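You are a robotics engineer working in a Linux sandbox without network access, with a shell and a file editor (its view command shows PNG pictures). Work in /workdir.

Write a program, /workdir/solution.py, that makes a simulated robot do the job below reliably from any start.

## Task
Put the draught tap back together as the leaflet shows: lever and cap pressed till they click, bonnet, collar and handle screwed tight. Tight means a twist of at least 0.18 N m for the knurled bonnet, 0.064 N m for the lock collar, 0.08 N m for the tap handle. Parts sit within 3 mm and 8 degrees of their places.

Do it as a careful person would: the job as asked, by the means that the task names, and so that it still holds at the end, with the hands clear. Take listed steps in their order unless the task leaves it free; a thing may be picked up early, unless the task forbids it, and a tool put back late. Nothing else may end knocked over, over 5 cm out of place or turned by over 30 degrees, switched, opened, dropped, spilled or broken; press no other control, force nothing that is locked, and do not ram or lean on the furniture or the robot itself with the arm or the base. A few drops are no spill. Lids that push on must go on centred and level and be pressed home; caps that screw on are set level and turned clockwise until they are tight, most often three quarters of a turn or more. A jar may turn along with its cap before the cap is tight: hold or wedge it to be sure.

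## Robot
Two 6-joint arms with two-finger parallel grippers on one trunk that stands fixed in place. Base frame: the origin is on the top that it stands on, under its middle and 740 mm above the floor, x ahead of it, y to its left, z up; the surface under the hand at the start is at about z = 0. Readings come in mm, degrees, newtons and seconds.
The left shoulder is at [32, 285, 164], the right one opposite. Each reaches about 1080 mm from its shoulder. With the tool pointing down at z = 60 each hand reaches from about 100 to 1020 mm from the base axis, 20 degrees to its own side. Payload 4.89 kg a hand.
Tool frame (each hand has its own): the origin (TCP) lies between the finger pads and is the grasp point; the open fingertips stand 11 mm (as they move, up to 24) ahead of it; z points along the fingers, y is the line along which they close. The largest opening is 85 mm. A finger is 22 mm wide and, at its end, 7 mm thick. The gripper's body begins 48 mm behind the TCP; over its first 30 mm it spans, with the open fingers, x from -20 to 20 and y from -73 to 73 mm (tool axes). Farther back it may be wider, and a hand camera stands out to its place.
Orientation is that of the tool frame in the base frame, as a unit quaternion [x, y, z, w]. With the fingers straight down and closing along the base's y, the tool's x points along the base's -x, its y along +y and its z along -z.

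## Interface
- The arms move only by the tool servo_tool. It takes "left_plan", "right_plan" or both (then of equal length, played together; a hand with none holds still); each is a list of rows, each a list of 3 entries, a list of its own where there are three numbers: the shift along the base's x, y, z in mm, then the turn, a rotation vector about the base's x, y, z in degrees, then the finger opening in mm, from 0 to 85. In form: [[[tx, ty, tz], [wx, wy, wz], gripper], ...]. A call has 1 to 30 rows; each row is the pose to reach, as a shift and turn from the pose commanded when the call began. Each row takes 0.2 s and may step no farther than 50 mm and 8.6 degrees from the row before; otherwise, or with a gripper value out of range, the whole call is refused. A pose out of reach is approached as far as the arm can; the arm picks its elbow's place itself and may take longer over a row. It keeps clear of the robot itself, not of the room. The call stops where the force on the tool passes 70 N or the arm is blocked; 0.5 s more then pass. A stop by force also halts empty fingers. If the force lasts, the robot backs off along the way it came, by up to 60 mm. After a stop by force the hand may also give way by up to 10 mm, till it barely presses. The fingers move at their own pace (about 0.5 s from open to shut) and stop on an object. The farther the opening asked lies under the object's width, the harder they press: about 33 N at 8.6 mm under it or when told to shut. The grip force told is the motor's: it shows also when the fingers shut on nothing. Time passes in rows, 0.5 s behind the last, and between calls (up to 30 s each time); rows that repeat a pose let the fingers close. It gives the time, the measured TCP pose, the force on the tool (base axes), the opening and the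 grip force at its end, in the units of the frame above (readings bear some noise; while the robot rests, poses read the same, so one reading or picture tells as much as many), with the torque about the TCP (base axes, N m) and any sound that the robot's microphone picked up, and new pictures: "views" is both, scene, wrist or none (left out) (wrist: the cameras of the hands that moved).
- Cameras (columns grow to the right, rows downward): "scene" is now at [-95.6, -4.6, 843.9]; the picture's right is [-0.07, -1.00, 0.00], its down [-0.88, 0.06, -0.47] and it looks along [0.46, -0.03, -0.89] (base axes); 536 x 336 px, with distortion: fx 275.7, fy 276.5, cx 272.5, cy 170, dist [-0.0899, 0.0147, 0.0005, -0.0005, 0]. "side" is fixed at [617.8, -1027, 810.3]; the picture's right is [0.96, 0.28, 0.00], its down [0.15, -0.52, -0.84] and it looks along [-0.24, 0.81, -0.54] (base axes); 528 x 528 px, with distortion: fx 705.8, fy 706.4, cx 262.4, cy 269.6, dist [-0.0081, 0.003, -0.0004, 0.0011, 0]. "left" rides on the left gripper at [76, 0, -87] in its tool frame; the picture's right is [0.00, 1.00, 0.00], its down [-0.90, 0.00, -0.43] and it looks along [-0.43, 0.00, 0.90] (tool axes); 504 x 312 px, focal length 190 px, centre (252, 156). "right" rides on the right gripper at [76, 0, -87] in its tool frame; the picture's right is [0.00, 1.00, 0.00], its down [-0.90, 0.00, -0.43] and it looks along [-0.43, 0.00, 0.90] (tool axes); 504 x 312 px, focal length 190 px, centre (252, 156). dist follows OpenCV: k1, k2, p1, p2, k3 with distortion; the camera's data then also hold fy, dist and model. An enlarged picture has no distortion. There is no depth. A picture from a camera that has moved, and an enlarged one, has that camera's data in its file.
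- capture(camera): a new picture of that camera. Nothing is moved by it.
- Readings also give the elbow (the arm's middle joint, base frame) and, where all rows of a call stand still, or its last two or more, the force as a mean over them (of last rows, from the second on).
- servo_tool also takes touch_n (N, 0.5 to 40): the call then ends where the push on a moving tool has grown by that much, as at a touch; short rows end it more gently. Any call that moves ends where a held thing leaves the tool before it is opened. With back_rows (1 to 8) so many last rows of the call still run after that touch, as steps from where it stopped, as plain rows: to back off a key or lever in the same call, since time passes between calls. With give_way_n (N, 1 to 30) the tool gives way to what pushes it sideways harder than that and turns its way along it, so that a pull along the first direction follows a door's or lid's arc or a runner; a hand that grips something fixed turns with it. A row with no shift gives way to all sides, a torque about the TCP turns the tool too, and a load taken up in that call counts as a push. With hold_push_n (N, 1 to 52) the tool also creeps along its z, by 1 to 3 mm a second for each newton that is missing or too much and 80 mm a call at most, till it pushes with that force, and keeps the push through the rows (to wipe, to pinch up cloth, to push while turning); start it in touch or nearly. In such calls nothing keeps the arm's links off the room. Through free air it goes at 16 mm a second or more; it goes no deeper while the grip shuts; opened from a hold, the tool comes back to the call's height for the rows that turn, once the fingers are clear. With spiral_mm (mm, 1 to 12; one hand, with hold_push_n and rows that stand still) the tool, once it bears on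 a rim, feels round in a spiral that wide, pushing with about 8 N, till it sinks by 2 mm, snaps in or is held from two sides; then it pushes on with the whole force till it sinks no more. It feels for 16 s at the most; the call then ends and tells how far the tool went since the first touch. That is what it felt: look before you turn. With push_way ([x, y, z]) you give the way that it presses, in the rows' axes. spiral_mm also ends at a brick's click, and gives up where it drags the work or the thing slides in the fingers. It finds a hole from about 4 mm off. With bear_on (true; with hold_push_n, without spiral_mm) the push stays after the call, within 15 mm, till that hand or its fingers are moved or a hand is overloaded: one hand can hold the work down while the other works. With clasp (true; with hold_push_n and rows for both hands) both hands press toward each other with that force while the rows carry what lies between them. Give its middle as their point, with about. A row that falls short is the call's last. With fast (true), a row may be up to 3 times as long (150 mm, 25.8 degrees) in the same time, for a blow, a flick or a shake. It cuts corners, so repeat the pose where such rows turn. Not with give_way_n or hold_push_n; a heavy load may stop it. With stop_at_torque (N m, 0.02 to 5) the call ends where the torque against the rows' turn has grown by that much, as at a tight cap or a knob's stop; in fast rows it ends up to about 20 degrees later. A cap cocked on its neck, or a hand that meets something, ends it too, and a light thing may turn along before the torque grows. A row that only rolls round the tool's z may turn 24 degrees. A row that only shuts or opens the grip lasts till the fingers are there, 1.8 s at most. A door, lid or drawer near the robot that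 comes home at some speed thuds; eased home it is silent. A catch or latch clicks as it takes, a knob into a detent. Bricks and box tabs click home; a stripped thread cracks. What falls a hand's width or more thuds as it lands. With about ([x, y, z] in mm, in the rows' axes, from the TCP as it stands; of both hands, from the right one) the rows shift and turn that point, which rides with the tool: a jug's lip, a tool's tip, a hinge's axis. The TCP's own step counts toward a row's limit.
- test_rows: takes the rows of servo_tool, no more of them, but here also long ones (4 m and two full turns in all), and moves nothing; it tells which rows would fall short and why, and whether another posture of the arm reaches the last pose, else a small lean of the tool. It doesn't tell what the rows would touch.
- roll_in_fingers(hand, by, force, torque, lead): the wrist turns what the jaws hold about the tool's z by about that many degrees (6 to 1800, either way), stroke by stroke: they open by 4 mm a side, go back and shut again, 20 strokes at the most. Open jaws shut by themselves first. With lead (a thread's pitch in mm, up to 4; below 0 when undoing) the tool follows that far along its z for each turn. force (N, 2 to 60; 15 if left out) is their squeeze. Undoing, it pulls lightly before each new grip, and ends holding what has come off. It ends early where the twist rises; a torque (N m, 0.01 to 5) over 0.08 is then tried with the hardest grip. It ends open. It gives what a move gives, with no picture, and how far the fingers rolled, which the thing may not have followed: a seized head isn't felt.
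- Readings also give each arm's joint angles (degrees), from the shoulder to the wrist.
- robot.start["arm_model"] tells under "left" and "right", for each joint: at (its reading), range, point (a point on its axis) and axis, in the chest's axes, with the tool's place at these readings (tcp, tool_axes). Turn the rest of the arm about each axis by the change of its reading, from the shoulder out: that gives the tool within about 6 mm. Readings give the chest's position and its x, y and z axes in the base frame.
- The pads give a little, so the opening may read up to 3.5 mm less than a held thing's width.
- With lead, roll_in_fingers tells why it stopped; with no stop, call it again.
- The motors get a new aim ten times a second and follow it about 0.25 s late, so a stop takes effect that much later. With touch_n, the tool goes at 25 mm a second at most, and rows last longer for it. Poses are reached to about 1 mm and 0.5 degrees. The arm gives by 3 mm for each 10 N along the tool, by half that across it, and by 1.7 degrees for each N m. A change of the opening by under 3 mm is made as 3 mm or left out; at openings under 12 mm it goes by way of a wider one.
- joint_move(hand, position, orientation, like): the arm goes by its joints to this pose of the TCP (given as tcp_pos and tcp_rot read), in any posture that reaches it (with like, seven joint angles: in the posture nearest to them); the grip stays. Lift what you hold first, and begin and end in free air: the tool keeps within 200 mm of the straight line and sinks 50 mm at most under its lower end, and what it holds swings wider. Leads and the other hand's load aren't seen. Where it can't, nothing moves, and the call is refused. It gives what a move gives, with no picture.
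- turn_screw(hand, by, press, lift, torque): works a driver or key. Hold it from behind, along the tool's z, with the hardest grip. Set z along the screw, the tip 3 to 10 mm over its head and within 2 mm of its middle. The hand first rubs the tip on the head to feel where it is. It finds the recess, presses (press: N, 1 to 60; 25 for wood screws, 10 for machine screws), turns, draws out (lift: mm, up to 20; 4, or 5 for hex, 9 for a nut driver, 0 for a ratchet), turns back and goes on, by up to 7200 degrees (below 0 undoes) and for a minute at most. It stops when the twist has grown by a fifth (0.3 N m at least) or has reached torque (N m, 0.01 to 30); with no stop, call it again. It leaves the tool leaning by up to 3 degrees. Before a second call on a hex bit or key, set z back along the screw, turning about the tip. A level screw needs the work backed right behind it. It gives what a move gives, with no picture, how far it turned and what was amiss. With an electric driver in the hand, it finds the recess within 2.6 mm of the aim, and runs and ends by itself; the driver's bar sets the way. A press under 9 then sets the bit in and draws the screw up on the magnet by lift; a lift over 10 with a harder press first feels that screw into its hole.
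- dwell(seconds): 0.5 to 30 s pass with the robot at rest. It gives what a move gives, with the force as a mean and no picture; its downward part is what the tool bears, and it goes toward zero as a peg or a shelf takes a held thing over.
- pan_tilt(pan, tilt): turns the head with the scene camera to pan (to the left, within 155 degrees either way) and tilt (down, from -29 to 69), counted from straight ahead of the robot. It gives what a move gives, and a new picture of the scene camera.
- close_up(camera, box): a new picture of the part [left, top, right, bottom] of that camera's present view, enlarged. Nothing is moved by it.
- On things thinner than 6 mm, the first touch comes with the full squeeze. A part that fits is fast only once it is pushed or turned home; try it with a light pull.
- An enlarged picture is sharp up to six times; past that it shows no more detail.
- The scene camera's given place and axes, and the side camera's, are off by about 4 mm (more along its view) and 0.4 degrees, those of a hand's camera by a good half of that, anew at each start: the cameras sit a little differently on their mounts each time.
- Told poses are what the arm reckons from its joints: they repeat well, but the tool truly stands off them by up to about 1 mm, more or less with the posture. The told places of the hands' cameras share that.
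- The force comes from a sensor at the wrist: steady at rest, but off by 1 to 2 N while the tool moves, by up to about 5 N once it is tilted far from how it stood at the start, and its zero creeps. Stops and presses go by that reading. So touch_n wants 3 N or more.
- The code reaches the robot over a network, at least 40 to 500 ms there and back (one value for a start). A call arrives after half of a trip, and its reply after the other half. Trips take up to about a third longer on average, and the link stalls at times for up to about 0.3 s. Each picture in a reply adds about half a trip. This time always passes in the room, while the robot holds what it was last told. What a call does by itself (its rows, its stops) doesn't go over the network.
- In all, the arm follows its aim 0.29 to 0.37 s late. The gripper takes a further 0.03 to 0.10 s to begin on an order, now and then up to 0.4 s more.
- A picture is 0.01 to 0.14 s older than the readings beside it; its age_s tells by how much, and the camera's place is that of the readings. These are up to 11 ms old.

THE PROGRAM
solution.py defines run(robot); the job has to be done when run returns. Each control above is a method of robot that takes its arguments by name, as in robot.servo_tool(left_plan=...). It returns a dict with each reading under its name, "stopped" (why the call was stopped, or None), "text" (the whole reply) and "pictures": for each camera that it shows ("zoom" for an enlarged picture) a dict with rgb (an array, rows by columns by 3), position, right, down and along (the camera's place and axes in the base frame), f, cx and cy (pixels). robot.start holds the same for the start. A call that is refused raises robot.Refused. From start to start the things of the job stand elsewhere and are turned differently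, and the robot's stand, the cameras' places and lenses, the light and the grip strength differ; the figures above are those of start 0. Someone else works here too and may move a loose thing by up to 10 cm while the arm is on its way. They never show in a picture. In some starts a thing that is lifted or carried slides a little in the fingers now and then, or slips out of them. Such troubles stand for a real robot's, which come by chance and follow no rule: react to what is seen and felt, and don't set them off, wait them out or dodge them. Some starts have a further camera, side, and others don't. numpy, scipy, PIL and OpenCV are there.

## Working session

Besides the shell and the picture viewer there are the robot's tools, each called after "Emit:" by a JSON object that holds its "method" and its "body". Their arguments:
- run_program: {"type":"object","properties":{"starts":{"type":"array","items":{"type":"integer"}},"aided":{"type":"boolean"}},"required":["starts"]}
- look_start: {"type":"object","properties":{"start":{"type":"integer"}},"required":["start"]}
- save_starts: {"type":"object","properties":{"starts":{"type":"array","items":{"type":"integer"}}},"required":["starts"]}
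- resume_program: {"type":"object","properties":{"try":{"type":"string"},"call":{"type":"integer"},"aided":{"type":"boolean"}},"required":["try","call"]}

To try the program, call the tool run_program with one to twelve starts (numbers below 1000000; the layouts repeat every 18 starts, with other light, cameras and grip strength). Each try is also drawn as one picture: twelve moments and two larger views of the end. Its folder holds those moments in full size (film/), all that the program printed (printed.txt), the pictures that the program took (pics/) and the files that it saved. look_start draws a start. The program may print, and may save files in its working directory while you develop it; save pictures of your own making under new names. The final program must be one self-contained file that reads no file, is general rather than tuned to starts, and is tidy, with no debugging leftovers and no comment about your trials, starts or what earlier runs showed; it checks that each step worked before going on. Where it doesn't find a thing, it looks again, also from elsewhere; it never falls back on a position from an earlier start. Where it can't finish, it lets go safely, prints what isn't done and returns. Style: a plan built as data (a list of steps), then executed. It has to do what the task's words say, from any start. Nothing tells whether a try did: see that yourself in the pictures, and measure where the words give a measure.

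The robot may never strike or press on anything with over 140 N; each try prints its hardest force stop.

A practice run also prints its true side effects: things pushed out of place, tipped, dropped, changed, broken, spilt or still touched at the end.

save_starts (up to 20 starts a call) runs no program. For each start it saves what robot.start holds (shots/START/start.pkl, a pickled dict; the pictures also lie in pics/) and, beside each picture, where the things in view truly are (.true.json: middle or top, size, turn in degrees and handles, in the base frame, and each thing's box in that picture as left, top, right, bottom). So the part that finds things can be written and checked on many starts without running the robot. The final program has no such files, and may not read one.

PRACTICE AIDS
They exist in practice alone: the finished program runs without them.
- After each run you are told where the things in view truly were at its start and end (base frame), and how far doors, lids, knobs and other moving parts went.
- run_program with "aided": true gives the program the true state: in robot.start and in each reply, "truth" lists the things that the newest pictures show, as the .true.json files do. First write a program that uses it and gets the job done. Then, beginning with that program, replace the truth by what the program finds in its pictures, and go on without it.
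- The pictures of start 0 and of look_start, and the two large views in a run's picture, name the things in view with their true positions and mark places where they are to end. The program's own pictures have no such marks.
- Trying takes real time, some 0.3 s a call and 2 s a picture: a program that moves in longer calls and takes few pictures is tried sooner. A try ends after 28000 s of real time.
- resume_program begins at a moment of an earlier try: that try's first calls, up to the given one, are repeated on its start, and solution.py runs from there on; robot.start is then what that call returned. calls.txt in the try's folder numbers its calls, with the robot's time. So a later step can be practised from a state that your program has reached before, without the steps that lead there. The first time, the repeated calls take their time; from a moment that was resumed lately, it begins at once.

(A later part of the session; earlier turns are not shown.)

```bash
cd /workdir && sed -n 290,540p src/g_job.py; cat src/z_dev.py
```

```text
        spots = np.array([(x, y, 0.) for x in range(140, 520, 40) for y in range(-320, 321, 40)
                          if np.hypot(x - hand.shoulder[0], abs(y) - abs(hand.shoulder[1])) > 340])
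        room = np.min([solid.distance(spots + 8 * UP) for solid in solids], axis=0)
        options = []
        for (spot, free), yaw in product(sorted(zip(spots, room), key=lambda s: -min(s[1], 110))[:60], range(0, 360, 30)):
            rot = aim(yaw, pitch)
            pose = held.out_of(np.zeros(3), rot)
            pads = [(rot @ [x, 0, fingertip(hand.gap)])[2] for x in (11, -11)]
            pos = spot - pose.at(part.middle) * [1, 1, 0] - UP * min(pose.base[2] + part.lowest(pose.axis), *pads)
            options.append(Option(np.linalg.norm(pos - hand.pos) / 10 - min(free, 110), hand, pos, rot, hand.gap))

        def better(option):
            pose = held.out_of(option.pos, option.rot)
            ways = grips(part, pose, [hand])
            best = min(way.cost for way in ways)
            ways = [(way.pos, way.rot) for way in ways if way.cost < best + 15]
            return hand.clearance(ways, part.width + 9, solids).max() > 5

        option = self.go_to(options, 15, suits=better) or self.go_to(options, 15)
        if not option:
            raise Mishap(f'there is no room to put the {part.name} down')
        hand.go([(option.pos - 8 * UP, option.rot)], 1.5, touch_n=3.5)
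        pose = self.let_go(30)
        self.left_at, self.left_way = pose.at(part.middle), pose.axis
        self.room.note(part, pose)

    def let_go(self, rise):
        hand = self.hand
        pose, gap = hand.held.out_of(hand.pos, hand.rot), hand.gap
        hand.part = hand.held = None
        hand.fingers(gap + 9)
        hand.shift(rise * UP, 10)
        return pose

    # ---- fitting a part

    def height(self):
        """The held part's base over the neck's rim."""
        return self.hand.held.out_of(*self.hand.measured()).base[2] - self.hand.neck[2]

    def over_neck(self, part):
        """Holds the part upright over the neck, with the wrist wound back if it is to be screwed on."""
        hand = self.hand
        point, options = hand.neck + UP * (self.top + 14), []
        for wound in (160,) if part.tight else range(-150, 151, 15):
            rot = aim(hand.heading(point, aim(0)) + wound)
            rot = Rot.align_vectors([UP], [rot @ hand.held.axis])[0].as_matrix() @ rot
            options.append(Option(0, hand, point - rot @ hand.held.base, rot, hand.gap))
        solids = [solid for solid in self.room.solids() if solid.distance(hand.neck) > 2]

        def roomy(option):
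            low = option.pos + UP * (part.home - self.top - 14)
            return part.stands or hand.clearance([(low, option.rot)], part.width, solids)[0] > 3

        if not self.go_to(options, suits=roomy):
            raise Mishap(f'the {part.name} cannot be brought over the tap')

    def set_on(self, part):
        """Lowers the held part till it rests where it belongs, feeling for the way in if it is caught."""
        hand = self.hand
        hand.heard = ''
        if self.check_hold():
            if handlings(part, hand.held.axis) > (abs(lean_in_hand(hand.held.axis)) < 20):
                raise Mishap(f'the {part.name} has turned in the fingers')
            self.over_neck(part)
        if not hand.shift((part.rest + 2.5 - self.height()) * UP, 2, touch_n=4):
            hand.shift(-13 * UP, .7, touch_n=3.5)
        if self.height() > part.rest + 1.5:
            hand.play([(hand.pos, hand.rot)] * 3, hold_push_n=7, spiral_mm=3, push_way=[0, 0, -1])
        if self.height() > part.rest + 4.5:
            raise Mishap(f'the {part.name} did not go in')

    def press(self, part):
        """Presses the part till it clicks: held by its sides, or, where it slides in the fingers, with their tips on its top."""
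        hand = self.hand

        def clicks(depth, stride):
            hand.shift(-depth * UP, stride, touch_n=25)
            hand.go([hand.measured()])
            return 'snap' in hand.heard or 'click' in hand.heard

        if hand.part:
            clicked = clicks(self.height() - part.home + 7, 3.5)
            self.let_go(part.shape.height - part.bite + 30)
            if clicked:
                return
        hand.opening = 0
        top = hand.neck + UP * (part.rest + part.shape.height + fingertip(0))
        hand.go([(top + 8 * UP, aim(hand.yaw(hand.pos, hand.rot)))], 8)
        clicked = clicks(8 + part.rest - part.home + 8, 2)
        hand.shift(25 * UP)
        if not clicked:
            raise Mishap(f'the {part.name} did not click')

    def twist(self, angle, stride, **how):
        """Turns the hand clockwise round the neck, following the thread; tells how far it got and if it was stopped."""
        hand = self.hand
        pos, rot, yaw = hand.pos, hand.rot, hand.yaw(hand.pos, hand.rot)
        angles = np.linspace(0, angle, int(np.ceil(abs(angle) / stride)) + 1)[1:]
        poses = [(hand.neck + turn(z=-a) @ (pos - hand.neck) - UP * max(a, 0) * PITCH / 360, turn(z=-a) @ rot) for a in angles]
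        stopped = any(hand.play(poses[i:i + 30], **how) for i in range(0, len(poses), 30))
        return yaw - hand.yaw(hand.pos, hand.rot), stopped

    def regrip(self, part, height):
        """Takes the part on the tap anew, with the hand upright and the wrist wound back."""
        hand = self.hand
        hand.part = None
        hand.fingers(part.width + 9)
        pos = hand.neck + UP * (height + part.bite + fingertip(part.width))
        yaw = hand.yaw(hand.pos, hand.rot)
        if np.linalg.norm(hand.pos - pos) > .7 or hand.rot[2, 2] > -np.cos(np.radians(.5)):
            hand.go([(pos, aim(yaw))])
        self.twist(yaw - hand.heading(pos, aim(0)) - 160, 23)
        hand.fingers(0)
        hand.part, hand.held = part, Pose(hand.neck + UP * height, UP).into(hand.pos, hand.rot)

    def screw(self, part):
        """Starts the held part on its thread and turns it till it takes well over the twist that counts as tight."""
        hand, limit = self.hand, 1.25 * part.tight + .04
        free = hand.read('ft_force')[2]
        hand.shift(-UP)
        turned, _ = self.twist(320, 8, stop_at_torque=limit)
        hand.shift(3 * UP, 1)
        if hand.read('ft_force')[2] > free - 2.5:
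            if not part.sided:
                hand.held = hand.held.flipped(part.shape.height)
            raise Mishap(f"the {part.name}'s thread did not take" + ', so it may be upside down' * (not part.sided))
        hand.shift(-2 * UP)
        stops = 0
        for _ in range(14):
            self.regrip(part, max(part.home, part.rest - turned * PITCH / 360) if not stops else part.home)
            angle, stopped = self.twist(320, 4 if stops else 18, stop_at_torque=limit)
            turned, stops = turned + angle, stopped * (stops + 1)
            if stops == 2:
                print(f'{part.name}: it takes a twist of {self.tighten(part):.2f} N m')
                self.let_go(part.shape.height - part.bite + 10)
                return
        raise Mishap(f'the {part.name} does not come tight')

    def tighten(self, part):
        """Gives the part short strokes, as a weak grip needs many; tells the twist that it takes at rest."""
        self.regrip(part, part.home)
        twists = [0.]
        while len(twists) < 25 and min(twists[-2:]) < part.tight + .05:
            self.twist(12, 4)
            twists.append(self.hand.read('ft_torque')[2])
        return sorted(twists)[-2]

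    def drop(self, part):
        self.let_go(self.top - part.rest + 18)

    def on_tap(self, part, least):
        """The part's base over the neck's rim, as the camera shows it from over the tap; None if it isn't there."""
        hand = self.hand
        poses = [Pose(hand.neck + UP * z, UP) for z in np.arange(part.home - 3.5, part.rest + 8, 1.5)]
        if part is SEAT:
            view = self.look_down(hand.neck, 20, [hand])
            return part.home if view and match(view, SEAT_BORE, poses, 1, .1)[0].score > GOOD else None
        pos = hand.neck + UP * (max(self.top, part.rest + part.shape.height) + 35)
        hand.opening = part.width + 9
        hand.follow(self.way(pos, aim(hand.yaw(hand.pos, hand.rot))))
        view = hand.look(hand.neck + UP * (part.home + part.middle + 3), 11 + max(part.middle, 14))
        fit = max((refine([view], part.shape, pose, (.15, .15, 2, .3, .3, .3)) for pose in poses), key=lambda f: f.score)
        return fit.base[2] - hand.neck[2] if fit.score > least else None

    def fit(self, part, drive):
        """Fetches a part, sets it on, drives it home and looks at it there, mending whatever goes wrong on the way."""
        brought = driven = False
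        self.left_at, self.left_way, setbacks = None, 0 * UP, []
        for _ in range(16):
            try:
                if self.hand.part:
                    self.put_down()
                    brought = False
                height = self.on_tap(part, FAIR if driven else GOOD) if brought else None
                if height is None:
                    brought = driven = False
                    self.fetch(part)
                    if handlings(part, self.hand.held.axis):
                        continue
                    self.over_neck(part)
                    brought = True
                    self.set_on(part)
                elif height < part.home + 3 and (driven or drive == 'drop'):
                    self.top = max(self.top, part.home + part.shape.height)
                    self.room.stack = [Solid(self.hand.neck + UP * self.top / 2, (0, 0, self.top / 2), 13)]
                    return
                elif height > part.rest + 3:
                    self.regrip(part, height)
                    self.over_neck(part)
                    self.set_on(part)
                elif drive == 'screw':
                    self.regrip(part, height)
                getattr(self, drive)(part)
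                driven = True
            except Slip:
                self.left_at, self.left_way = self.hand.pos * [1, 1, 0], 0 * UP
                brought = brought or np.hypot(*(self.left_at - self.hand.neck)[:2]) < 60
                print(f'{part.name}: it slipped out of the fingers; looking for it')
            except Mishap as mishap:
                setbacks.append(str(mishap))
                if isinstance(mishap, Lost) or setbacks.count(str(mishap)) > 3:
                    raise
                print(f'{part.name}: {mishap}; trying again')
        raise Mishap(f'the {part.name} is not in its place')

    def clear_off(self):
        for hand in sorted(self.hands.values(), key=lambda h: h is not self.hand):
            hand.park()

    def give_up(self):
        """Puts down what is held and moves the hands away, as far as that can be done."""
        for action in [self.put_down] * bool(self.hand.part) + [self.clear_off]:
            with suppress(Mishap, self.robot.Refused):
                action()


SEARCHED = [(170, 290), (170, -290), (120, 0), (20, 150), (20, -150), (400, 280), (400, -280), (280, 0),
            (260, 460), (260, -460), (580, 440), (580, -440)]

PLAN = [
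    ('find the tap', 'find_tap', ()),
    ('measure the neck with the left hand', 'measure_neck', ('left',)),
    ('measure the neck with the right hand', 'measure_neck', ('right',)),
    ('drop in the ball seat', 'fit', (SEAT, 'drop')),
    ('press in the ball lever', 'fit', (LEVER, 'press')),
    ('put on the bearing cup', 'fit', (CUP, 'drop')),
    ('screw on the bonnet', 'fit', (BONNET, 'screw')),
    ('screw on the lock collar', 'fit', (COLLAR, 'screw')),
    ('screw on the handle', 'fit', (HANDLE, 'screw')),
    ('press on the cap', 'fit', (CAP, 'press')),
    ('move the hands clear', 'clear_off', ()),
]


def run(robot):
    job = Job(robot)
    for i, (words, action, arguments) in enumerate(PLAN):
        try:
            getattr(job, action)(*arguments)
        except (Mishap, robot.Refused) as trouble:
            print(f'Stopped: {trouble}. Not done: {"; ".join(step[0] for step in PLAN[i:])}.')
            job.give_up()
            return
        print(f'Done: {words}.')


# ================= development only
import time as _time
np.set_printoptions(precision=2, suppress=True, linewidth=200)
_n = [0]; _S = {}
def _overlay(v, shape, pose, size=260):
    P, T = shape.edges(pose.base, pose.axis, v.eye, gap=1.2)
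    uv = v.project(P); lo, hi = uv.min(0), uv.max(0); c = (lo + hi) / 2; half = (hi - lo).max() * .7; k = size / 2 / half
    A = np.array([[k, 0, size / 2 - k * (c[0] - .5)], [0, k, size / 2 - k * (c[1] - .5)]])
    im = cv2.warpAffine((255 * (v.rgb[:, :, ::-1] / 255.) ** .6).astype(np.uint8), A, (size, size), flags=cv2.INTER_CUBIC)
    for q in (uv - c) * k + size / 2: cv2.circle(im, (int(q[0] * 8), int(q[1] * 8)), 6, (0, 0, 255), -1, cv2.LINE_AA, 3)
    return im
def _save(tag, v, shape, pose):
    _n[0] += 1
    im = _overlay(v, shape, pose) if pose else cv2.resize(v.rgb[:, :, ::-1], (260, 161))
    cv2.putText(im, f'{pose.score:.2f}' if pose else 'none', (2, im.shape[0] - 5), 0, .5, (0, 255, 0), 1)
    cv2.imwrite(f'o{_n[0]:02d}_{tag}.png', im)
def _p(pose, part=None):
    return f'mid {pose.at(part.middle if part else 0)} slant {slant(pose.axis):.1f} yaw {bearing(pose.axis):.0f} score {pose.score:.2f}' if pose else 'None'
import builtins as _b
def _log(*a):
    with open('log.txt', 'a') as f: _b.print(f"[{_S['calls']} t{_S['clock']:.0f}]", *a, file=f)
def print(s):
    _log('>>', s)
    if not s.startswith('Done') and 'takes a twist' not in s or 'clear' in s: _b.print(s[:110])
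def _wrap(name, after):
    f = globals()[name]
    def g(*a):
        r = f(*a); after(r, *a); return r
    globals()[name] = g
def _a1(r, view, part, spot, reach): _log('pick_out', part.name, spot, reach, _p(r, part)); _save('pick', view, part.shape, r)
def _a2(r, first, second, part, pose, room): _log('pin_down', _p(r, part)); _save('pin', second, part.shape, r)
def _a3(r, view, part, pose, rot):
    _log('in_fingers shift', (r.at(part.middle) - pose.at(part.middle)) @ rot, 'lean %.1f' % (lean_in_hand(r.axis @ rot) - lean_in_hand(pose.axis @ rot)), 'score %.2f' % r.score); _save('hold', view, part.shape, r)
_wrap('pick_out', _a1); _wrap('pin_down', _a2); _wrap('in_fingers', _a3)
def _method(cls, name, after):
    f = getattr(cls, name)
    def g(self, *a, **k):
        r = f(self, *a, **k); after(self, r, *a, **k); return r
    setattr(cls, name, g)
def _st(h): return f"F {h.read('ft_force')} Tz {h.read('ft_torque')[2]:.2f} w {h.read('width')} gf {h.read('finger_force')}"
_method(Job, 'measure_neck', lambda s, r, n: _log('neck', n, s.hand.neck, 'mount', s.hand.mount))
_method(Job, 'survey', lambda s, r, *a: _log('survey', {k: (v[0][:2], v[1]) for k, v in s.room.places.items()}, len(s.room.blobs)))
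_method(Job, 'scan', lambda s, r, spot: _log('scan', spot, len(s.room.blobs)))
_method(Job, 'take', lambda s, r, *a: _log('took', s.hand.name, 'yaw %.0f' % s.hand.yaw(s.hand.pos, s.hand.rot), 'lean %.0f' % lean_in_hand(s.hand.held.axis), s.hand.held.base, _st(s.hand)))
_method(Job, 'put_down', lambda s, r: _log('put down', s.hand.pos))
_method(Job, 'set_on', lambda s, r, p: _log('set on %.2f (rest %.1f)' % (s.height(), p.rest), 'off', (s.hand.held.out_of(*s.hand.measured()).base - s.hand.neck)[:2], _st(s.hand)))
def _sh(h, r, by, *a, **k):
    if k.get('touch_n') == 25 and not h.part: _log('  toppress', r, 'tip %.1f' % (h.measured()[0][2] - 24 - h.neck[2]), h.heard, _st(h))
    if k.get('touch_n') and h.part and h.neck is not None: _log('  push', k['touch_n'], r, 'h %.2f' % (h.held.out_of(*h.measured()).base[2] - h.neck[2]), h.heard, _st(h))
_method(Hand, 'shift', _sh)
def _truth(part):
    for t in _S.get('truth') or []:
        if t['name'].endswith(part.name) or t['name'] == 'handle cap' and part is CAP: return np.array(t['centre'], float), t['tilt'], t['yaw']
def _ch(s, r):
    t = _truth(s.hand.part)
    if t: _log('   true-est', (t[0] - s.hand.held.out_of(*s.hand.measured()).at(s.hand.part.middle)) @ s.hand.rot, 'tilt', t[1])
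_method(Job, 'check_hold', _ch)
_method(Job, 'twist', lambda s, r, a, st, **k: a > 12 and s.hand.part and _log('  twist %.0f' % r[0], r[1], 'h %.1f' % s.height(), _st(s.hand), '' if 'torque' in (s.hand.reply['stopped'] or 'torque') else s.hand.reply['stopped']))
_refine = refine
def refine(views, shape, *a):
    r = _refine(views, shape, *a); _S.setdefault('fits', []).append((views[-1], shape, r)); return r
_tw = Job.twist
def _tw2(s, a, st, **k):
    r = _tw(s, a, st, **k)
    if a == 12: _S.setdefault('tz', []).append(float(s.hand.read('ft_torque')[2]))
    return r
Job.twist = _tw2
_method(Job, 'tighten', lambda s, r, p: _log('  tighten', np.array(_S.pop('tz'))))
def _on(s, r, part, least):
    if part is SEAT: return _log('on_tap seat', r, _truth(part))
    v, sh, fit = max([f for f in _S['fits'] if f[0] is _S['fits'][-1][0]], key=lambda f: f[2].score)
    _log('on_tap', r and round(r - part.home, 2), 'true', _truth(part), 'score %.2f' % fit.score, 'off', (fit.base - s.hand.neck)[:2], 'slant %.1f' % slant(fit.axis)); _save('tap', v, sh, fit)
_method(Job, 'on_tap', _on)
class _Spy:
    def __init__(s, robot): s.r = robot; s.start = robot.start; s.Refused = robot.Refused; _S.update(calls=0, clock=0)
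    def __getattr__(s, name):
        def g(**k):
            r = getattr(s.r, name)(**k); _S['calls'] += 1; _S['truth'] = r.get('truth'); _S['clock'] = r.get('clock', _S['clock'])
            odd = [l for l in r['text'].splitlines() if any(w in l for w in ('heard', 'out of reach', 'fall short', 'left the', 'slip', 'spiral'))]
            if r.get('stopped') and 'touch_n' not in k and 'stop_at_torque' not in k: odd.append(r['stopped'])
            if odd: _log('   !', name, ' | '.join(odd)[:260])
            return r
        return g
_run = run
def run(robot):
    t = _time.time(); _run(_Spy(robot)); _log('real %.0f s, cpu %.0f s' % (_time.time() - t, _time.process_time()))
```

```bash
cd /workdir && cat t51.py; cat tl.py; ls runs | tail -30; cat ed.py; cat lg.sh; cat ov.py
```

```text
exec(open("tl.py").read())
k,n=int(sys.argv[1]),int(sys.argv[2])
NK={}
D=[d for d in sorted(glob.glob('runs/03[0-9]*')+glob.glob('runs/04[0145]*')) if os.path.exists(d+'/log.txt')]
for d in D:
    L,M,N=run_info(d)
    if 'right' in N: NK[int(d.split('start')[1])%18]=N['right']
done=set(); U=[]
for d in D[::-1]:
    s=int(d.split('start')[1])
    if s not in done: done.add(s); U.append(d)
find=Map.find
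for d in U[k::n]:
    s=int(d.split('start')[1]); z=zoomviews(d); m=Map([View(load(z[c])) for c in sorted(z)[:4]]); room=Room()
    sc=[]
    import builtins
    def mx(*a,**kw):
        r=builtins.max(*a,**kw)
        if isinstance(r,tuple) and len(r)==4: sc.append(round(float(r[0]),2))
        return r
    globals()['max']=mx; room.take_in(m); del globals()['max']
    t=room.places.get('tap'); print(s,s%18,sc[1::2],t and ((t[0]-NK[s%18])[:2].round(),float(t[1])),'far %.0f'%(room.far-NK[s%18][0]),len(room.blobs),flush=True)
import glob,re,sys,os,pickle,json
for f in 'a_base b_vision c_map d_things e_hand f_sight g_job'.split(): exec(open(f'src/{f}.py').read())
from geo import load
np.set_printoptions(precision=2,suppress=True,linewidth=200)
PARTS={p.name:p for p in (SEAT,LEVER,CUP,BONNET,COLLAR,HANDLE,CAP)}
def nums(s): return [float(x) for x in re.findall(r'-?\d+\.?\d*',s)]
def logof(d): return open(d+'/log.txt' if os.path.exists(d+'/log.txt') else d+'/printed.txt').read().splitlines()
def zoomviews(d):
    calls=[int(l.split()[0]) for l in open(d+'/calls.txt') if 'close_up' in l]
    return dict(zip(calls,sorted(glob.glob(d+'/pics/*zoom.png'))))
def run_info(d):
    L=logof(d); M={l.split()[3]:np.array(nums(l.split('mount')[1])) for l in L if ' neck ' in l and 'mount' in l}
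    N={l.split()[3]:np.array(nums(l.split('mount')[0].split(l.split()[3])[1])) for l in L if ' neck ' in l and 'mount' in l}
    return L,M,N
039_start61
039_start67
039_start69
040_start72
040_start74
040_start77
040_start85
040_start87
041_start54
041_start56
041_start59
041_start61
041_start74
041_start87
042_start54
043_start54
044_start54
044_start56
044_start59
044_start61
044_start64
044_start87
045_start55
045_start57
045_start60
045_start61
045_start62
045_start64
045_start65
045_start68
def sub(f,a,b):
    import glob
    f=glob.glob(f'/workdir/src/{f}_*.py')[0]
    s=open(f).read(); assert s.count(a)==1,(f,a,s.count(a)); open(f,'w').write(s.replace(a,b))
#!/bin/bash
d=$(ls -d runs/*start$1 | tail -1); cut -c1-${3:-150} $d/log.txt | grep -v ">> Done\|twist 320 False" | sed -n "${2:-1,200}p"
import sys,glob
from mont import mont
d=sorted(glob.glob('runs/*'+sys.argv[1]))[-1]; f=sorted(glob.glob(d+'/o[0-9]*.png'),key=lambda s:int(s.split('/o')[-1].split('_')[0]))
f=eval('f['+(sys.argv[2] if len(sys.argv)>2 else ':')+']')
mont(f,'v/a.png',min(len(f),int(sys.argv[3]) if len(sys.argv)>3 else 7),float(sys.argv[4]) if len(sys.argv)>4 else 1)
```

Emit:
{"method": "run_program", "body": {"starts": [57,65,90,91,92,93,94,95,96,97,98,99], "aided": true}}

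```text
start 57: the program ran to its end; ended at 657 s after 361 calls; force stops 1, the hardest at 70 N; side effects: none; picture: runs/046_start57/film.png
truly, at the start (base frame, mm): ball seat middle [179.0, 209.0, 5.0], turned 141.0 degrees; bearing cup middle [188.0, -27.0, 5.0], turned -35.0 degrees; ball lever middle [264.0, 142.0, 6.0], turned -87.0 degrees; knurled bonnet middle [-30.0, 160.0, 9.0], turned 137.0 degrees; lock collar middle [324.0, 216.0, 5.0], turned -63.0 degrees; tap handle middle [214.0, -172.0, 58.0], turned -72.0 degrees; handle cap middle [49.0, -115.0, 10.0], turned -50.0 degrees; tap leaflet middle [524.0, 142.0, 133.0], turned -94.0 degrees
truly, at the end (base frame, mm): ball seat middle [225.0, 70.0, 103.0], turned 114.0 degrees; bearing cup middle [225.0, 70.0, 119.0], turned -82.0 degrees; ball lever middle [225.0, 70.0, 122.0], turned -158.0 degrees; knurled bonnet middle [225.0, 70.0, 118.0], turned -7.0 degrees; lock collar middle [225.0, 70.0, 134.0], turned -135.0 degrees; tap handle middle [225.0, 70.0, 186.0], turned -19.0 degrees; handle cap middle [225.0, 70.0, 236.0], turned -56.0 degrees; tap leaflet middle [524.0, 142.0, 133.0], turned -94.0 degrees
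Done: move the hands clear.

start 65: the program ran to its end; ended at 19 s after 14 calls; force stops 0; side effects: none; picture: runs/046_start65/film.png
truly, at the start (base frame, mm): ball seat middle [223.0, 290.0, 5.0], turned 17.0 degrees; bearing cup middle [311.0, -306.0, 5.0], turned 108.0 degrees; ball lever middle [366.0, 22.0, 6.0], turned 29.0 degrees; knurled bonnet middle [411.0, 155.0, 9.0], turned 113.0 degrees; lock collar middle [411.0, 100.0, 5.0], turned 171.0 degrees; tap handle middle [307.0, -167.0, 58.0], turned -96.0 degrees; handle cap middle [407.0, -45.0, 10.0], turned 101.0 degrees; tap leaflet middle [581.0, 112.0, 133.0], turned -85.0 degrees; drying board middle [310.0, -132.0, 14.0], turned -96.0 degrees
truly, at the end (base frame, mm): ball seat middle [223.0, 290.0, 5.0], turned 17.0 degrees; bearing cup middle [311.0, -306.0, 5.0], turned 108.0 degrees; ball lever middle [366.0, 22.0, 6.0], turned 29.0 degrees; knurled bonnet middle [411.0, 155.0, 9.0], turned 113.0 degrees; lock collar middle [411.0, 100.0, 5.0], turned 171.0 degrees; tap handle middle [307.0, -167.0, 58.0], turned -96.0 degrees; handle cap middle [407.0, -45.0, 10.0], turned 101.0 degrees; tap leaflet middle [581.0, 112.0, 133.0], turned -85.0 degrees
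Stopped: the left hand's camera does not show the tap's neck. Not done: measure the neck with the left hand; m

start 90: the program ran to its end; ended at 670 s after 392 calls; force stops 0; side effects: none; picture: runs/046_start90/film.png
truly, at the start (base frame, mm): ball seat middle [161.0, 24.0, 5.0], turned -77.0 degrees; bearing cup middle [277.0, -256.0, 5.0], turned -169.0 degrees; ball lever middle [352.0, -132.0, 6.0], turned -60.0 degrees; knurled bonnet middle [400.0, 40.0, 9.0], turned -94.0 degrees; lock collar middle [475.0, 87.0, 5.0], turned -102.0 degrees; tap handle middle [525.0, -263.0, 58.0], turned -52.0 degrees; handle cap middle [157.0, -164.0, 10.0], turned -43.0 degrees; tap leaflet middle [618.0, 79.0, 133.0], turned -95.0 degrees; drying board middle [503.0, -235.0, 14.0], turned -52.0 degrees
truly, at the end (base frame, mm): ball seat middle [325.0, -30.0, 104.0], turned -83.0 degrees; bearing cup middle [325.0, -30.0, 119.0], turned 169.0 degrees; ball lever middle [325.0, -30.0, 122.0], turned 111.0 degrees; knurled bonnet middle [325.0, -30.0, 118.0], turned -19.0 degrees; lock collar middle [325.0, -30.0, 134.0], turned 4.0 degrees; tap handle middle [325.0, -30.0, 186.0], turned 18.0 degrees; handle cap middle [325.0, -30.0, 236.0], turned -49.0 degrees; drying board middle [503.0, -235.0, 14.0], turned -52.0 degrees
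bearing cup: the bearing cup is no longer as it was seen; looking again
Done: move the hands clear.

start 91: the program ran to its end; ended at 653 s after 368 calls; force stops 0; side effects: none; picture: runs/046_start91/film.png
truly, at the start (base frame, mm): ball seat middle [196.0, 116.0, 5.0], turned 62.0 degrees; bearing cup middle [184.0, -139.0, 5.0], turned 170.0 degrees; ball lever middle [361.0, -133.0, 16.0], turned 177.0 degrees; knurled bonnet middle [163.0, 219.0, 9.0], turned -81.0 degrees; lock collar middle [292.0, 168.0, 5.0], turned -37.0 degrees; tap handle middle [324.0, -164.0, 58.0], turned -115.0 degrees; handle cap middle [388.0, 78.0, 10.0], turned 176.0 degrees; tap leaflet middle [542.0, 116.0, 133.0], turned -90.0 degrees; drying board middle [339.0, -132.0, 14.0], turned -115.0 degrees
truly, at the end (base frame, mm): ball seat middle [275.0, 70.0, 103.0], turned 65.0 degrees; bearing cup middle [275.0, 70.0, 119.0], turned 146.0 degrees; ball lever middle [275.0, 70.0, 122.0], turned 83.0 degrees; knurled bonnet middle [275.0, 70.0, 118.0], turned 110.0 degrees; lock collar middle [275.0, 70.0, 134.0], turned 105.0 degrees; tap handle middle [275.0, 70.0, 186.0], turned -63.0 degrees; handle cap middle [275.0, 70.0, 236.0], turned 168.0 degrees; tap leaflet middle [542.0, 116.0, 133.0], turned -90.0 degrees
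Done: move the hands clear.

start 92: the program ran to its end; ended at 684 s after 402 calls; force stops 0; side effects: none; picture: runs/046_start92/film.png
truly, at the start (base frame, mm): ball seat middle [141.0, -116.0, 5.0], turned -34.0 degrees; bearing cup middle [262.0, -139.0, 5.0], turned -28.0 degrees; ball lever middle [204.0, -158.0, 6.0], turned -53.0 degrees; knurled bonnet middle [208.0, 43.0, 9.0], turned 18.0 degrees; lock collar middle [468.0, 68.0, 5.0], turned 57.0 degrees; tap handle middle [396.0, -290.0, 58.0], turned -102.0 degrees; handle cap middle [476.0, -39.0, 10.0], turned 35.0 degrees; tap leaflet middle [623.0, -149.0, 133.0], turned -87.0 degrees
truly, at the end (base frame, mm): ball seat middle [325.0, -30.0, 103.0], turned -58.0 degrees; bearing cup middle [325.0, -30.0, 119.0], turned -63.0 degrees; ball lever middle [325.0, -30.0, 122.0], turned 104.0 degrees; knurled bonnet middle [325.0, -30.0, 118.0], turned -112.0 degrees; lock collar middle [325.0, -30.0, 134.0], turned -12.0 degrees; tap handle middle [325.0, -30.0, 186.0], turned -38.0 degrees; handle cap middle [325.0, -30.0, 236.0], turned 29.0 degrees; drying board middle [404.0, -256.0, 14.0], turned -102.0 degrees; tap leaflet middle [623.0, -149.0, 133.0], turned -87.0 degrees
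ball lever: it slipped out of the fingers; looking for it
bonnet: the bonnet is no longer as it was seen; looking again
Done: move the hands clear.

start 93: the program ran to its end; ended at 797 s after 448 calls; force stops 0; side effects: none; picture: runs/046_start93/film.png
truly, at the start (base frame, mm): ball seat middle [179.0, 209.0, 5.0], turned 141.0 degrees; bearing cup middle [188.0, -27.0, 5.0], turned -35.0 degrees; ball lever middle [264.0, 142.0, 6.0], turned -87.0 degrees; knurled bonnet middle [-30.0, 160.0, 9.0], turned 137.0 degrees; lock collar middle [324.0, 216.0, 5.0], turned -63.0 degrees; tap handle middle [214.0, -172.0, 58.0], turned -72.0 degrees; handle cap middle [49.0, -115.0, 10.0], turned -50.0 degrees; tap leaflet middle [523.0, 142.0, 133.0], turned -94.0 degrees
truly, at the end (base frame, mm): ball seat middle [225.0, 70.0, 103.0], turned 75.0 degrees; bearing cup middle [225.0, 70.0, 119.0], turned -63.0 degrees; ball lever middle [225.0, 70.0, 122.0], turned -72.0 degrees; knurled bonnet middle [225.0, 70.0, 118.0], turned 14.0 degrees; lock collar middle [225.0, 70.0, 134.0], turned -76.0 degrees; tap handle middle [225.0, 70.0, 186.0], turned -25.0 degrees; handle cap middle [225.0, 70.0, 236.0], turned -56.0 degrees; tap leaflet middle [526.0, 141.0, 133.0], turned -94.0 degrees
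ball lever: it slipped out of the fingers; looking for it
Done: move the hands clear.

start 94: the program ran to its end; ended at 599 s after 345 calls; force stops 0; side effects: none; picture: runs/046_start94/film.png
truly, at the start (base frame, mm): ball seat middle [409.0, -15.0, 5.0], turned 137.0 degrees; bearing cup middle [451.0, -60.0, 5.0], turned 111.0 degrees; ball lever middle [419.0, 155.0, 6.0], turned 123.0 degrees; knurled bonnet middle [131.0, 135.0, 9.0], turned 56.0 degrees; lock collar middle [318.0, 186.0, 5.0], turned 80.0 degrees; tap handle middle [409.0, -197.0, 58.0], turned -100.0 degrees; handle cap middle [223.0, 62.0, 10.0], turned -129.0 degrees; tap leaflet middle [609.0, 48.0, 133.0], turned -80.0 degrees; drying board middle [415.0, -163.0, 14.0], turned -100.0 degrees
truly, at the end (base frame, mm): ball seat middle [325.0, 20.0, 103.0], turned 135.0 degrees; bearing cup middle [325.0, 20.0, 119.0], turned 93.0 degrees; ball lever middle [325.0, 20.0, 122.0], turned 11.0 degrees; knurled bonnet middle [325.0, 20.0, 118.0], turned 172.0 degrees; lock collar middle [325.0, 20.0, 134.0], turned 75.0 degrees; tap handle middle [325.0, 20.0, 186.0], turned -42.0 degrees; handle cap middle [325.0, 20.0, 236.0], turned -125.0 degrees
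ball seat: no hand can get at the ball seat; looking again
Done: move the hands clear.

start 95: the program ran to its end; ended at 702 s after 433 calls; force stops 0; side effects: none; picture: runs/046_start95/film.png
truly, at the start (base frame, mm): ball seat middle [342.0, -112.0, 5.0], turned 93.0 degrees; bearing cup middle [297.0, -204.0, 5.0], turned -170.0 degrees; ball lever middle [245.0, -306.0, 6.0], turned -94.0 degrees; knurled bonnet middle [422.0, 303.0, 9.0], turned 134.0 degrees; lock collar middle [339.0, 351.0, 5.0], turned 175.0 degrees; tap handle middle [438.0, -173.0, 58.0], turned -86.0 degrees; handle cap middle [181.0, -59.0, 10.0], turned -97.0 degrees; tap leaflet middle [593.0, -17.0, 133.0], turned -89.0 degrees; drying board middle [436.0, -138.0, 14.0], turned -86.0 degrees
truly, at the end (base frame, mm): ball seat middle [325.0, 20.0, 103.0], turned 105.0 degrees; bearing cup middle [325.0, 20.0, 119.0], turned 170.0 degrees; ball lever middle [325.0, 20.0, 122.0], turned 148.0 degrees; knurled bonnet middle [325.0, 20.0, 118.0], turned -90.0 degrees; lock collar middle [325.0, 20.0, 134.0], turned 67.0 degrees; tap handle middle [325.0, 20.0, 186.0], turned -27.0 degrees; handle cap middle [325.0, 20.0, 236.0], turned -92.0 degrees
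ball seat: it slipped out of the fingers; looking for it
bearing cup: the bearing cup is no longer as it was seen; looking again
Done: move the hands clear.

start 96: the program ran to its end; ended at 736 s after 390 calls; force stops 0; side effects: none; picture: runs/046_start96/film.png
truly, at the start (base frame, mm): ball seat middle [475.0, 141.0, 5.0], turned -137.0 degrees; bearing cup middle [432.0, 96.0, 5.0], turned 75.0 degrees; ball lever middle [222.0, 24.0, 6.0], turned -26.0 degrees; knurled bonnet middle [270.0, 174.0, 9.0], turned -126.0 degrees; lock collar middle [170.0, -47.0, 5.0], turned -147.0 degrees; tap handle middle [365.0, -119.0, 58.0], turned -101.0 degrees; handle cap middle [324.0, 188.0, 10.0], turned 174.0 degrees; tap leaflet middle [630.0, -22.0, 133.0], turned -83.0 degrees; drying board middle [371.0, -85.0, 14.0], turned -101.0 degrees
truly, at the end (base frame, mm): ball seat middle [325.0, 70.0, 103.0], turned -141.0 degrees; bearing cup middle [325.0, 70.0, 119.0], turned 49.0 degrees; ball lever middle [325.0, 70.0, 122.0], turned 93.0 degrees; knurled bonnet middle [325.0, 70.0, 118.0], turned 87.0 degrees; lock collar middle [325.0, 70.0, 134.0], turned -135.0 degrees; tap handle middle [325.0, 70.0, 186.0], turned -55.0 degrees; handle cap middle [325.0, 70.0, 236.0], turned 168.0 degrees
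Done: move the hands clear.

start 97: the program ran to its end; ended at 617 s after 366 calls; force stops 0; side effects: none; picture: runs/046_start97/film.png
truly, at the start (base frame, mm): ball seat middle [390.0, 223.0, 5.0], turned 80.0 degrees; bearing cup middle [435.0, -30.0, 5.0], turned 120.0 degrees; ball lever middle [175.0, -119.0, 6.0], turned -102.0 degrees; knurled bonnet middle [188.0, 50.0, 9.0], turned 158.0 degrees; lock collar middle [482.0, -15.0, 5.0], turned 84.0 degrees; tap handle middle [416.0, -209.0, 58.0], turned -87.0 degrees; handle cap middle [304.0, -186.0, 10.0], turned 33.0 degrees; tap leaflet middle [637.0, 20.0, 133.0], turned -98.0 degrees; drying board middle [415.0, -174.0, 14.0], turned -87.0 degrees
truly, at the end (base frame, mm): ball seat middle [325.0, 20.0, 104.0], turned 64.0 degrees; bearing cup middle [325.0, 20.0, 119.0], turned 93.0 degrees; ball lever middle [325.0, 20.0, 122.0], turned 109.0 degrees; knurled bonnet middle [325.0, 20.0, 118.0], turned -118.0 degrees; lock collar middle [325.0, 20.0, 134.0], turned 43.0 degrees; tap handle middle [325.0, 20.0, 186.0], turned 47.0 degrees; handle cap middle [325.0, 20.0, 236.0], turned 32.0 degrees
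Done: move the hands clear.

start 98: the program ran to its end; ended at 556 s after 315 calls; force stops 0; side effects: none; picture: runs/046_start98/film.png
truly, at the start (base frame, mm): ball seat middle [470.0, -95.0, 5.0], turned 111.0 degrees; bearing cup middle [480.0, -21.0, 5.0], turned 117.0 degrees; ball lever middle [197.0, -58.0, 6.0], turned -90.0 degrees; knurled bonnet middle [332.0, -120.0, 9.0], turned 11.0 degrees; lock collar middle [235.0, 28.0, 5.0], turned 13.0 degrees; tap handle middle [392.0, -276.0, 58.0], turned -123.0 degrees; handle cap middle [312.0, -256.0, 10.0], turned -100.0 degrees; tap leaflet middle [613.0, 58.0, 133.0], turned -90.0 degrees; drying board middle [411.0, -247.0, 14.0], turned -123.0 degrees
truly, at the end (base frame, mm): ball seat middle [325.0, -30.0, 103.0], turned 102.0 degrees; bearing cup middle [325.0, -30.0, 119.0], turned 84.0 degrees; ball lever middle [325.0, -30.0, 122.0], turned -33.0 degrees; knurled bonnet middle [325.0, -30.0, 118.0], turned -110.0 degrees; lock collar middle [325.0, -30.0, 134.0], turned 24.0 degrees; tap handle middle [325.0, -30.0, 186.0], turned 1.0 degrees; handle cap middle [325.0, -30.0, 236.0], turned -106.0 degrees; drying board middle [411.0, -247.0, 14.0], turned -123.0 degrees
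Done: move the hands clear.

start 99: the program ran to its end; ended at 679 s after 384 calls; force stops 0; side effects: none; picture: runs/046_start99/film.png
truly, at the start (base frame, mm): ball seat middle [310.0, -151.0, 5.0], turned -109.0 degrees; bearing cup middle [180.0, -105.0, 5.0], turned 61.0 degrees; ball lever middle [293.0, -61.0, 12.0], turned -143.0 degrees; knurled bonnet middle [435.0, 139.0, 9.0], turned -13.0 degrees; lock collar middle [435.0, 70.0, 5.0], turned -21.0 degrees; tap handle middle [464.0, -246.0, 58.0], turned -60.0 degrees; handle cap middle [189.0, 67.0, 10.0], turned -48.0 degrees; tap leaflet middle [617.0, 118.0, 133.0], turned -94.0 degrees; drying board middle [446.0, -215.0, 14.0], turned -60.0 degrees
truly, at the end (base frame, mm): ball seat middle [325.0, -30.0, 103.0], turned -110.0 degrees; bearing cup middle [325.0, -30.0, 119.0], turned 28.0 degrees; ball lever middle [325.0, -30.0, 122.0], turned -31.0 degrees; knurled bonnet middle [325.0, -30.0, 118.0], turned 136.0 degrees; lock collar middle [325.0, -30.0, 134.0], turned -90.0 degrees; tap handle middle [325.0, -30.0, 186.0], turned -6.0 degrees; handle cap middle [325.0, -30.0, 236.0], turned -49.0 degrees; drying board middle [446.0, -215.0, 14.0], turned -60.0 degrees
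bonnet: the bonnet is no longer as it was seen; looking again
Done: move the hands clear.
```

```bash
cd /workdir && ./lg.sh 65; ls runs/046_start65/pics; echo; grep -n '!' runs/046_start57/log.txt | cut -c1-260; echo; ./lg.sh 93 1,60
```

```text
[9 t6] survey {'leaflet': (array([506.5, 102.5]), np.float64(5.0)), 'tap': (array([288.5,  68.5]), np.float64(0.0)), 'board': (array([ 324.5, -135.5])
[12 t14] >> Stopped: the left hand's camera does not show the tap's neck. Not done: measure the neck with the left hand; measure the neck with the rig
[14 t19] real 16 s, cpu 2 s
000_left.json
000_left.png
000_right.json
000_right.png
000_scene.json
000_scene.png
000_side.json
000_side.png
006_scene.json
006_scene.png
007_zoom.json
007_zoom.png
008_zoom.json
008_zoom.png
009_zoom.json
009_zoom.png
010_zoom.json
010_zoom.png
014_zoom.json
014_zoom.png

23:[101 t157]    ! servo_tool stopped in row 1 (left hand): the force on the tool passed its limit at 70 N (the readings are from after the stop); the commanded pose is now the measured one
34:[124 t202]    ! servo_tool heard: snap
111:[352 t643]    ! servo_tool heard: snap

[9 t9] survey {'leaflet': (array([426.5, 156.5]), np.float64(-4.0)), 'tap': (array([220.5,  74.5]), np.float64(0.0)), 'board': (array([ 200.5, -133.5]
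[31 t52] neck left [225.52  70.07 119.4 ] mount [ 0.38  2.11 -0.47  0.18  0.2   0.1 ]
[54 t90] neck right [225.09  70.   119.1 ] mount [-0.06  2.43 -5.54 -0.02 -0.22 -0.02]
[60 t104] pick_out ball seat [176.77 208.59  -0.2 ] 28 mid [178.97 209.34   7.61] slant 0.3 yaw -83 score 0.63
[63 t108] pin_down mid [179.38 209.23   4.79] slant 0.0 yaw -135 score 0.54
[67 t116] took left yaw 60 lean -15 [ 6.48  0.   26.63] F [ 0.8  0.1 -0.5] Tz 0.01 w 17.2 gf 43.2
[72 t127] put down [139.2  80.2  57.9]
[75 t132] pick_out ball seat [139.39  79.92  -0.2 ] 28 mid [139.89  80.12   7.89] slant 0.0 yaw 90 score 0.64
[78 t139] pin_down mid [139.71  80.24   4.69] slant 0.0 yaw 145 score 0.61
[82 t146] took left yaw -45 lean -0 [ 0.27 -0.   28.2 ] F [ 0.9  0.2 -0.7] Tz 0.00 w 17.2 gf 42.9
[85 t149] in_fingers shift [ 0.   -0.    0.37] lean 0.0 score 0.47
[85 t149]    true-est [ 0.19 -0.15 -0.38] tilt 0
[86 t152]   push 4 False h -1.37  F [ 0.5  0.4 -0.1] Tz 0.00 w 17.2 gf 43.1
[87 t154]   push 3.5 True h -3.07  F [ 0.7  0.2 -0.5] Tz -0.01 w 17.2 gf 43.0
[87 t154] set on -3.07 (rest -4.0) off [ 0.32 -0.3 ] F [ 0.7  0.2 -0.5] Tz -0.01 w 17.2 gf 43.0
[93 t164] on_tap seat -20 (array([225.,  71., 104.]), 0, 75.0)
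[96 t168] pick_out ball lever [265.65 141.83  -0.2 ] 28 mid [264.42 141.97   6.16] slant 96.8 yaw -179 score 0.36
[100 t178] pin_down mid [264.02 141.88   5.92] slant 97.0 yaw -179 score 0.47
[104 t186] took left yaw -89 lean 167 [ 4.14 23.81 14.31] F [ 0.1  0.8 -0.2] Tz 0.00 w 47.6 gf 43.1
[106 t190]    ! servo_tool heard: thud | stopped in row 11 (left hand): the held thing left the tool; the commanded pose is now the measured one | sto
[106 t190] >> ball lever: it slipped out of the fingers; looking for it
[110 t197] pick_out ball lever [346.6 -39.8  -0.2] 28 None
[117 t213] pick_out ball lever [-41.35 -59.33  -0.2 ] 28 None
[124 t228] pick_out ball lever [-42.75  53.56  -0.2 ] 28 None
[125 t228]    ! test_rows left hand would fall short: row 3, 4, 5, 6 (row 3: the arm would meet the robot's body; short by 10.0 mm and 8.0 degrees; no
[126 t228]    ! test_rows left hand would fall short: row 3, 4, 5, 6 (row 3: the arm would meet the robot's body; short by 6.0 mm and 5.0 degrees; no 
[129 t233] scan [-42.75  53.56   9.  ] 6
[130 t233]    ! test_rows left hand would fall short: row 1, 2, 3 (row 1: the arm would meet the robot's body; short by 13.0 mm and 0.0 degrees; anoth
[131 t233]    ! test_rows left hand would fall short: row 1, 2, 3 (row 1: the arm would meet the robot's body; short by 37.0 mm and 0.0 degrees; anoth
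[132 t235]    ! servo_tool left hand out of reach, approached as far as the arm can: row 1 (row 1: the arm would meet the robot's body; short by 33.0 
[132 t235] scan [-41.35 -59.33   9.  ] 6
[133 t235]    ! test_rows left hand would fall short: row 2, 3, 4, 5, 6, 7, 8, 9 (row 2: the arm would meet the robot's body; short by 63.0 mm and 0.0
[134 t235]    ! test_rows left hand would fall short: row 1, 2, 3, 4, 5, 6, 7, 8, 9 (row 1: the arm would meet the robot's body; short by 25.0 mm and 
[135 t235]    ! test_rows left hand would fall short: row 2, 3, 4, 5, 6, 7, 8, 9 (row 2: the arm would meet the robot's body; short by 63.0 mm and 4.0
[136 t235]    ! test_rows left hand would fall short: row 1, 2, 3, 4, 5, 6, 7, 8, 9 (row 1: the arm would meet the robot's body; short by 25.0 mm and 
[137 t235]    ! test_rows left hand would fall short: row 2, 3, 4, 5, 6, 7, 8, 9 (row 2: the arm would meet the robot's body; short by 63.0 mm and 4.0
[138 t235]    ! test_rows left hand would fall short: row 1, 2, 3, 4, 5, 6, 7, 8, 9 (row 1: the arm would meet the robot's body; short by 25.0 mm and 
[139 t235]    ! test_rows left hand would fall short: row 2, 3, 4, 5, 6, 7, 8, 9, 10, 11, 12, 13 (row 2: the arm would meet the robot's body; short by
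[140 t235]    ! test_rows left hand would fall short: row 1, 2, 3, 4, 5, 6, 7, 8, 9, 10, 11, 12, 13 (row 1: the arm would meet the robot's body; short
[141 t235]    ! test_rows left hand would fall short: row 2, 3, 4, 5, 6, 7, 8, 9, 10, 11, 12, 13 (row 2: the arm would meet the robot's body; short by
[142 t235]    ! test_rows left hand would fall short: row 1, 2, 3, 4, 5, 6, 7, 8, 9, 10, 11, 12, 13 (row 1: the arm would meet the robot's body; short
[143 t235]    ! test_rows left hand would fall short: row 2, 3, 4, 5, 6, 7, 8, 9 (row 2: the arm would meet the robot's body; short by 63.0 mm and 8.0
[144 t235]    ! test_rows left hand would fall short: row 1, 2, 3, 4, 5, 6, 7, 8, 9 (row 1: the arm would meet the robot's body; short by 25.0 mm and 
[145 t235]    ! test_rows left hand would fall short: row 2, 3, 4, 5, 6, 7, 8, 9 (row 2: the arm would meet the robot's body; short by 61.0 mm and 14.
[146 t235]    ! test_rows left hand would fall short: row 1, 2, 3, 4, 5, 6, 7, 8, 9 (row 1: the arm would meet the robot's body; short by 25.0 mm and 
[147 t235]    ! test_rows left hand would fall short: row 2, 3, 4, 5, 6, 7, 8, 9 (row 2: the arm would meet the robot's body; short by 63.0 mm and 10.
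[148 t235]    ! test_rows left hand would fall short: row 1, 2, 3, 4, 5, 6, 7, 8, 9 (row 1: the arm would meet the robot's body; short by 25.0 mm and 
[149 t235]    ! test_rows left hand would fall short: row 2, 3, 4, 5, 6, 7, 8, 9, 10 (row 2: the arm would meet the robot's body; short by 51.0 mm and
[150 t235]    ! test_rows left hand would fall short: row 1, 2, 3, 4, 5, 6, 7, 8, 9, 10 (row 1: the arm would meet the robot's body; short by 25.0 mm 
[151 t235]    ! test_rows left hand would fall short: row 1, 2, 3 (row 1: the arm would meet the robot's body; short by 13.0 mm and 0.0 degrees; anoth
[152 t235]    ! test_rows left hand would fall short: row 1, 2, 3 (row 1: the arm would meet the robot's body; short by 38.0 mm and 0.0 degrees; anoth
[153 t242]    ! servo_tool left hand out of reach, approached as far as the arm can: row 1 (row 1: the arm would meet the robot's body; short by 33.0 
[153 t242] scan [346.6 -39.8   0. ] 6
[154 t242]    ! test_rows left hand would fall short: row 1, 2, 3 (row 1: the arm would meet the robot's body; short by 13.0 mm and 0.0 degrees; anoth
[155 t242]    ! test_rows left hand would fall short: row 1, 2, 3 (row 1: the arm would meet the robot's body; short by 38.0 mm and 0.0 degrees; anoth
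[156 t244]    ! servo_tool left hand out of reach, approached as far as the arm can: row 1 (row 1: the arm would meet the robot's body; short by 33.0 
[157 t244]    ! test_rows left hand would fall short: row 2, 3, 4, 5, 6, 7, 8, 9, 10, 11, 12, 13 (row 2: the arm would meet the robot's body; short by
[158 t244]    ! test_rows left hand would fall short: row 1, 2, 3, 4, 5, 6, 7, 8, 9, 10, 11, 12, 13 (row 1: the arm would meet the robot's body; short
[159 t244]    ! test_rows left hand would fall short: row 2, 3, 4, 5, 6, 7, 8, 9, 10, 11, 12, 13 (row 2: the arm would meet the robot's body; short by
[160 t244]    ! test_rows left hand would fall short: row 1, 2, 3, 4, 5, 6, 7, 8, 9, 10, 11, 12, 13 (row 1: the arm would meet the robot's body; short
```

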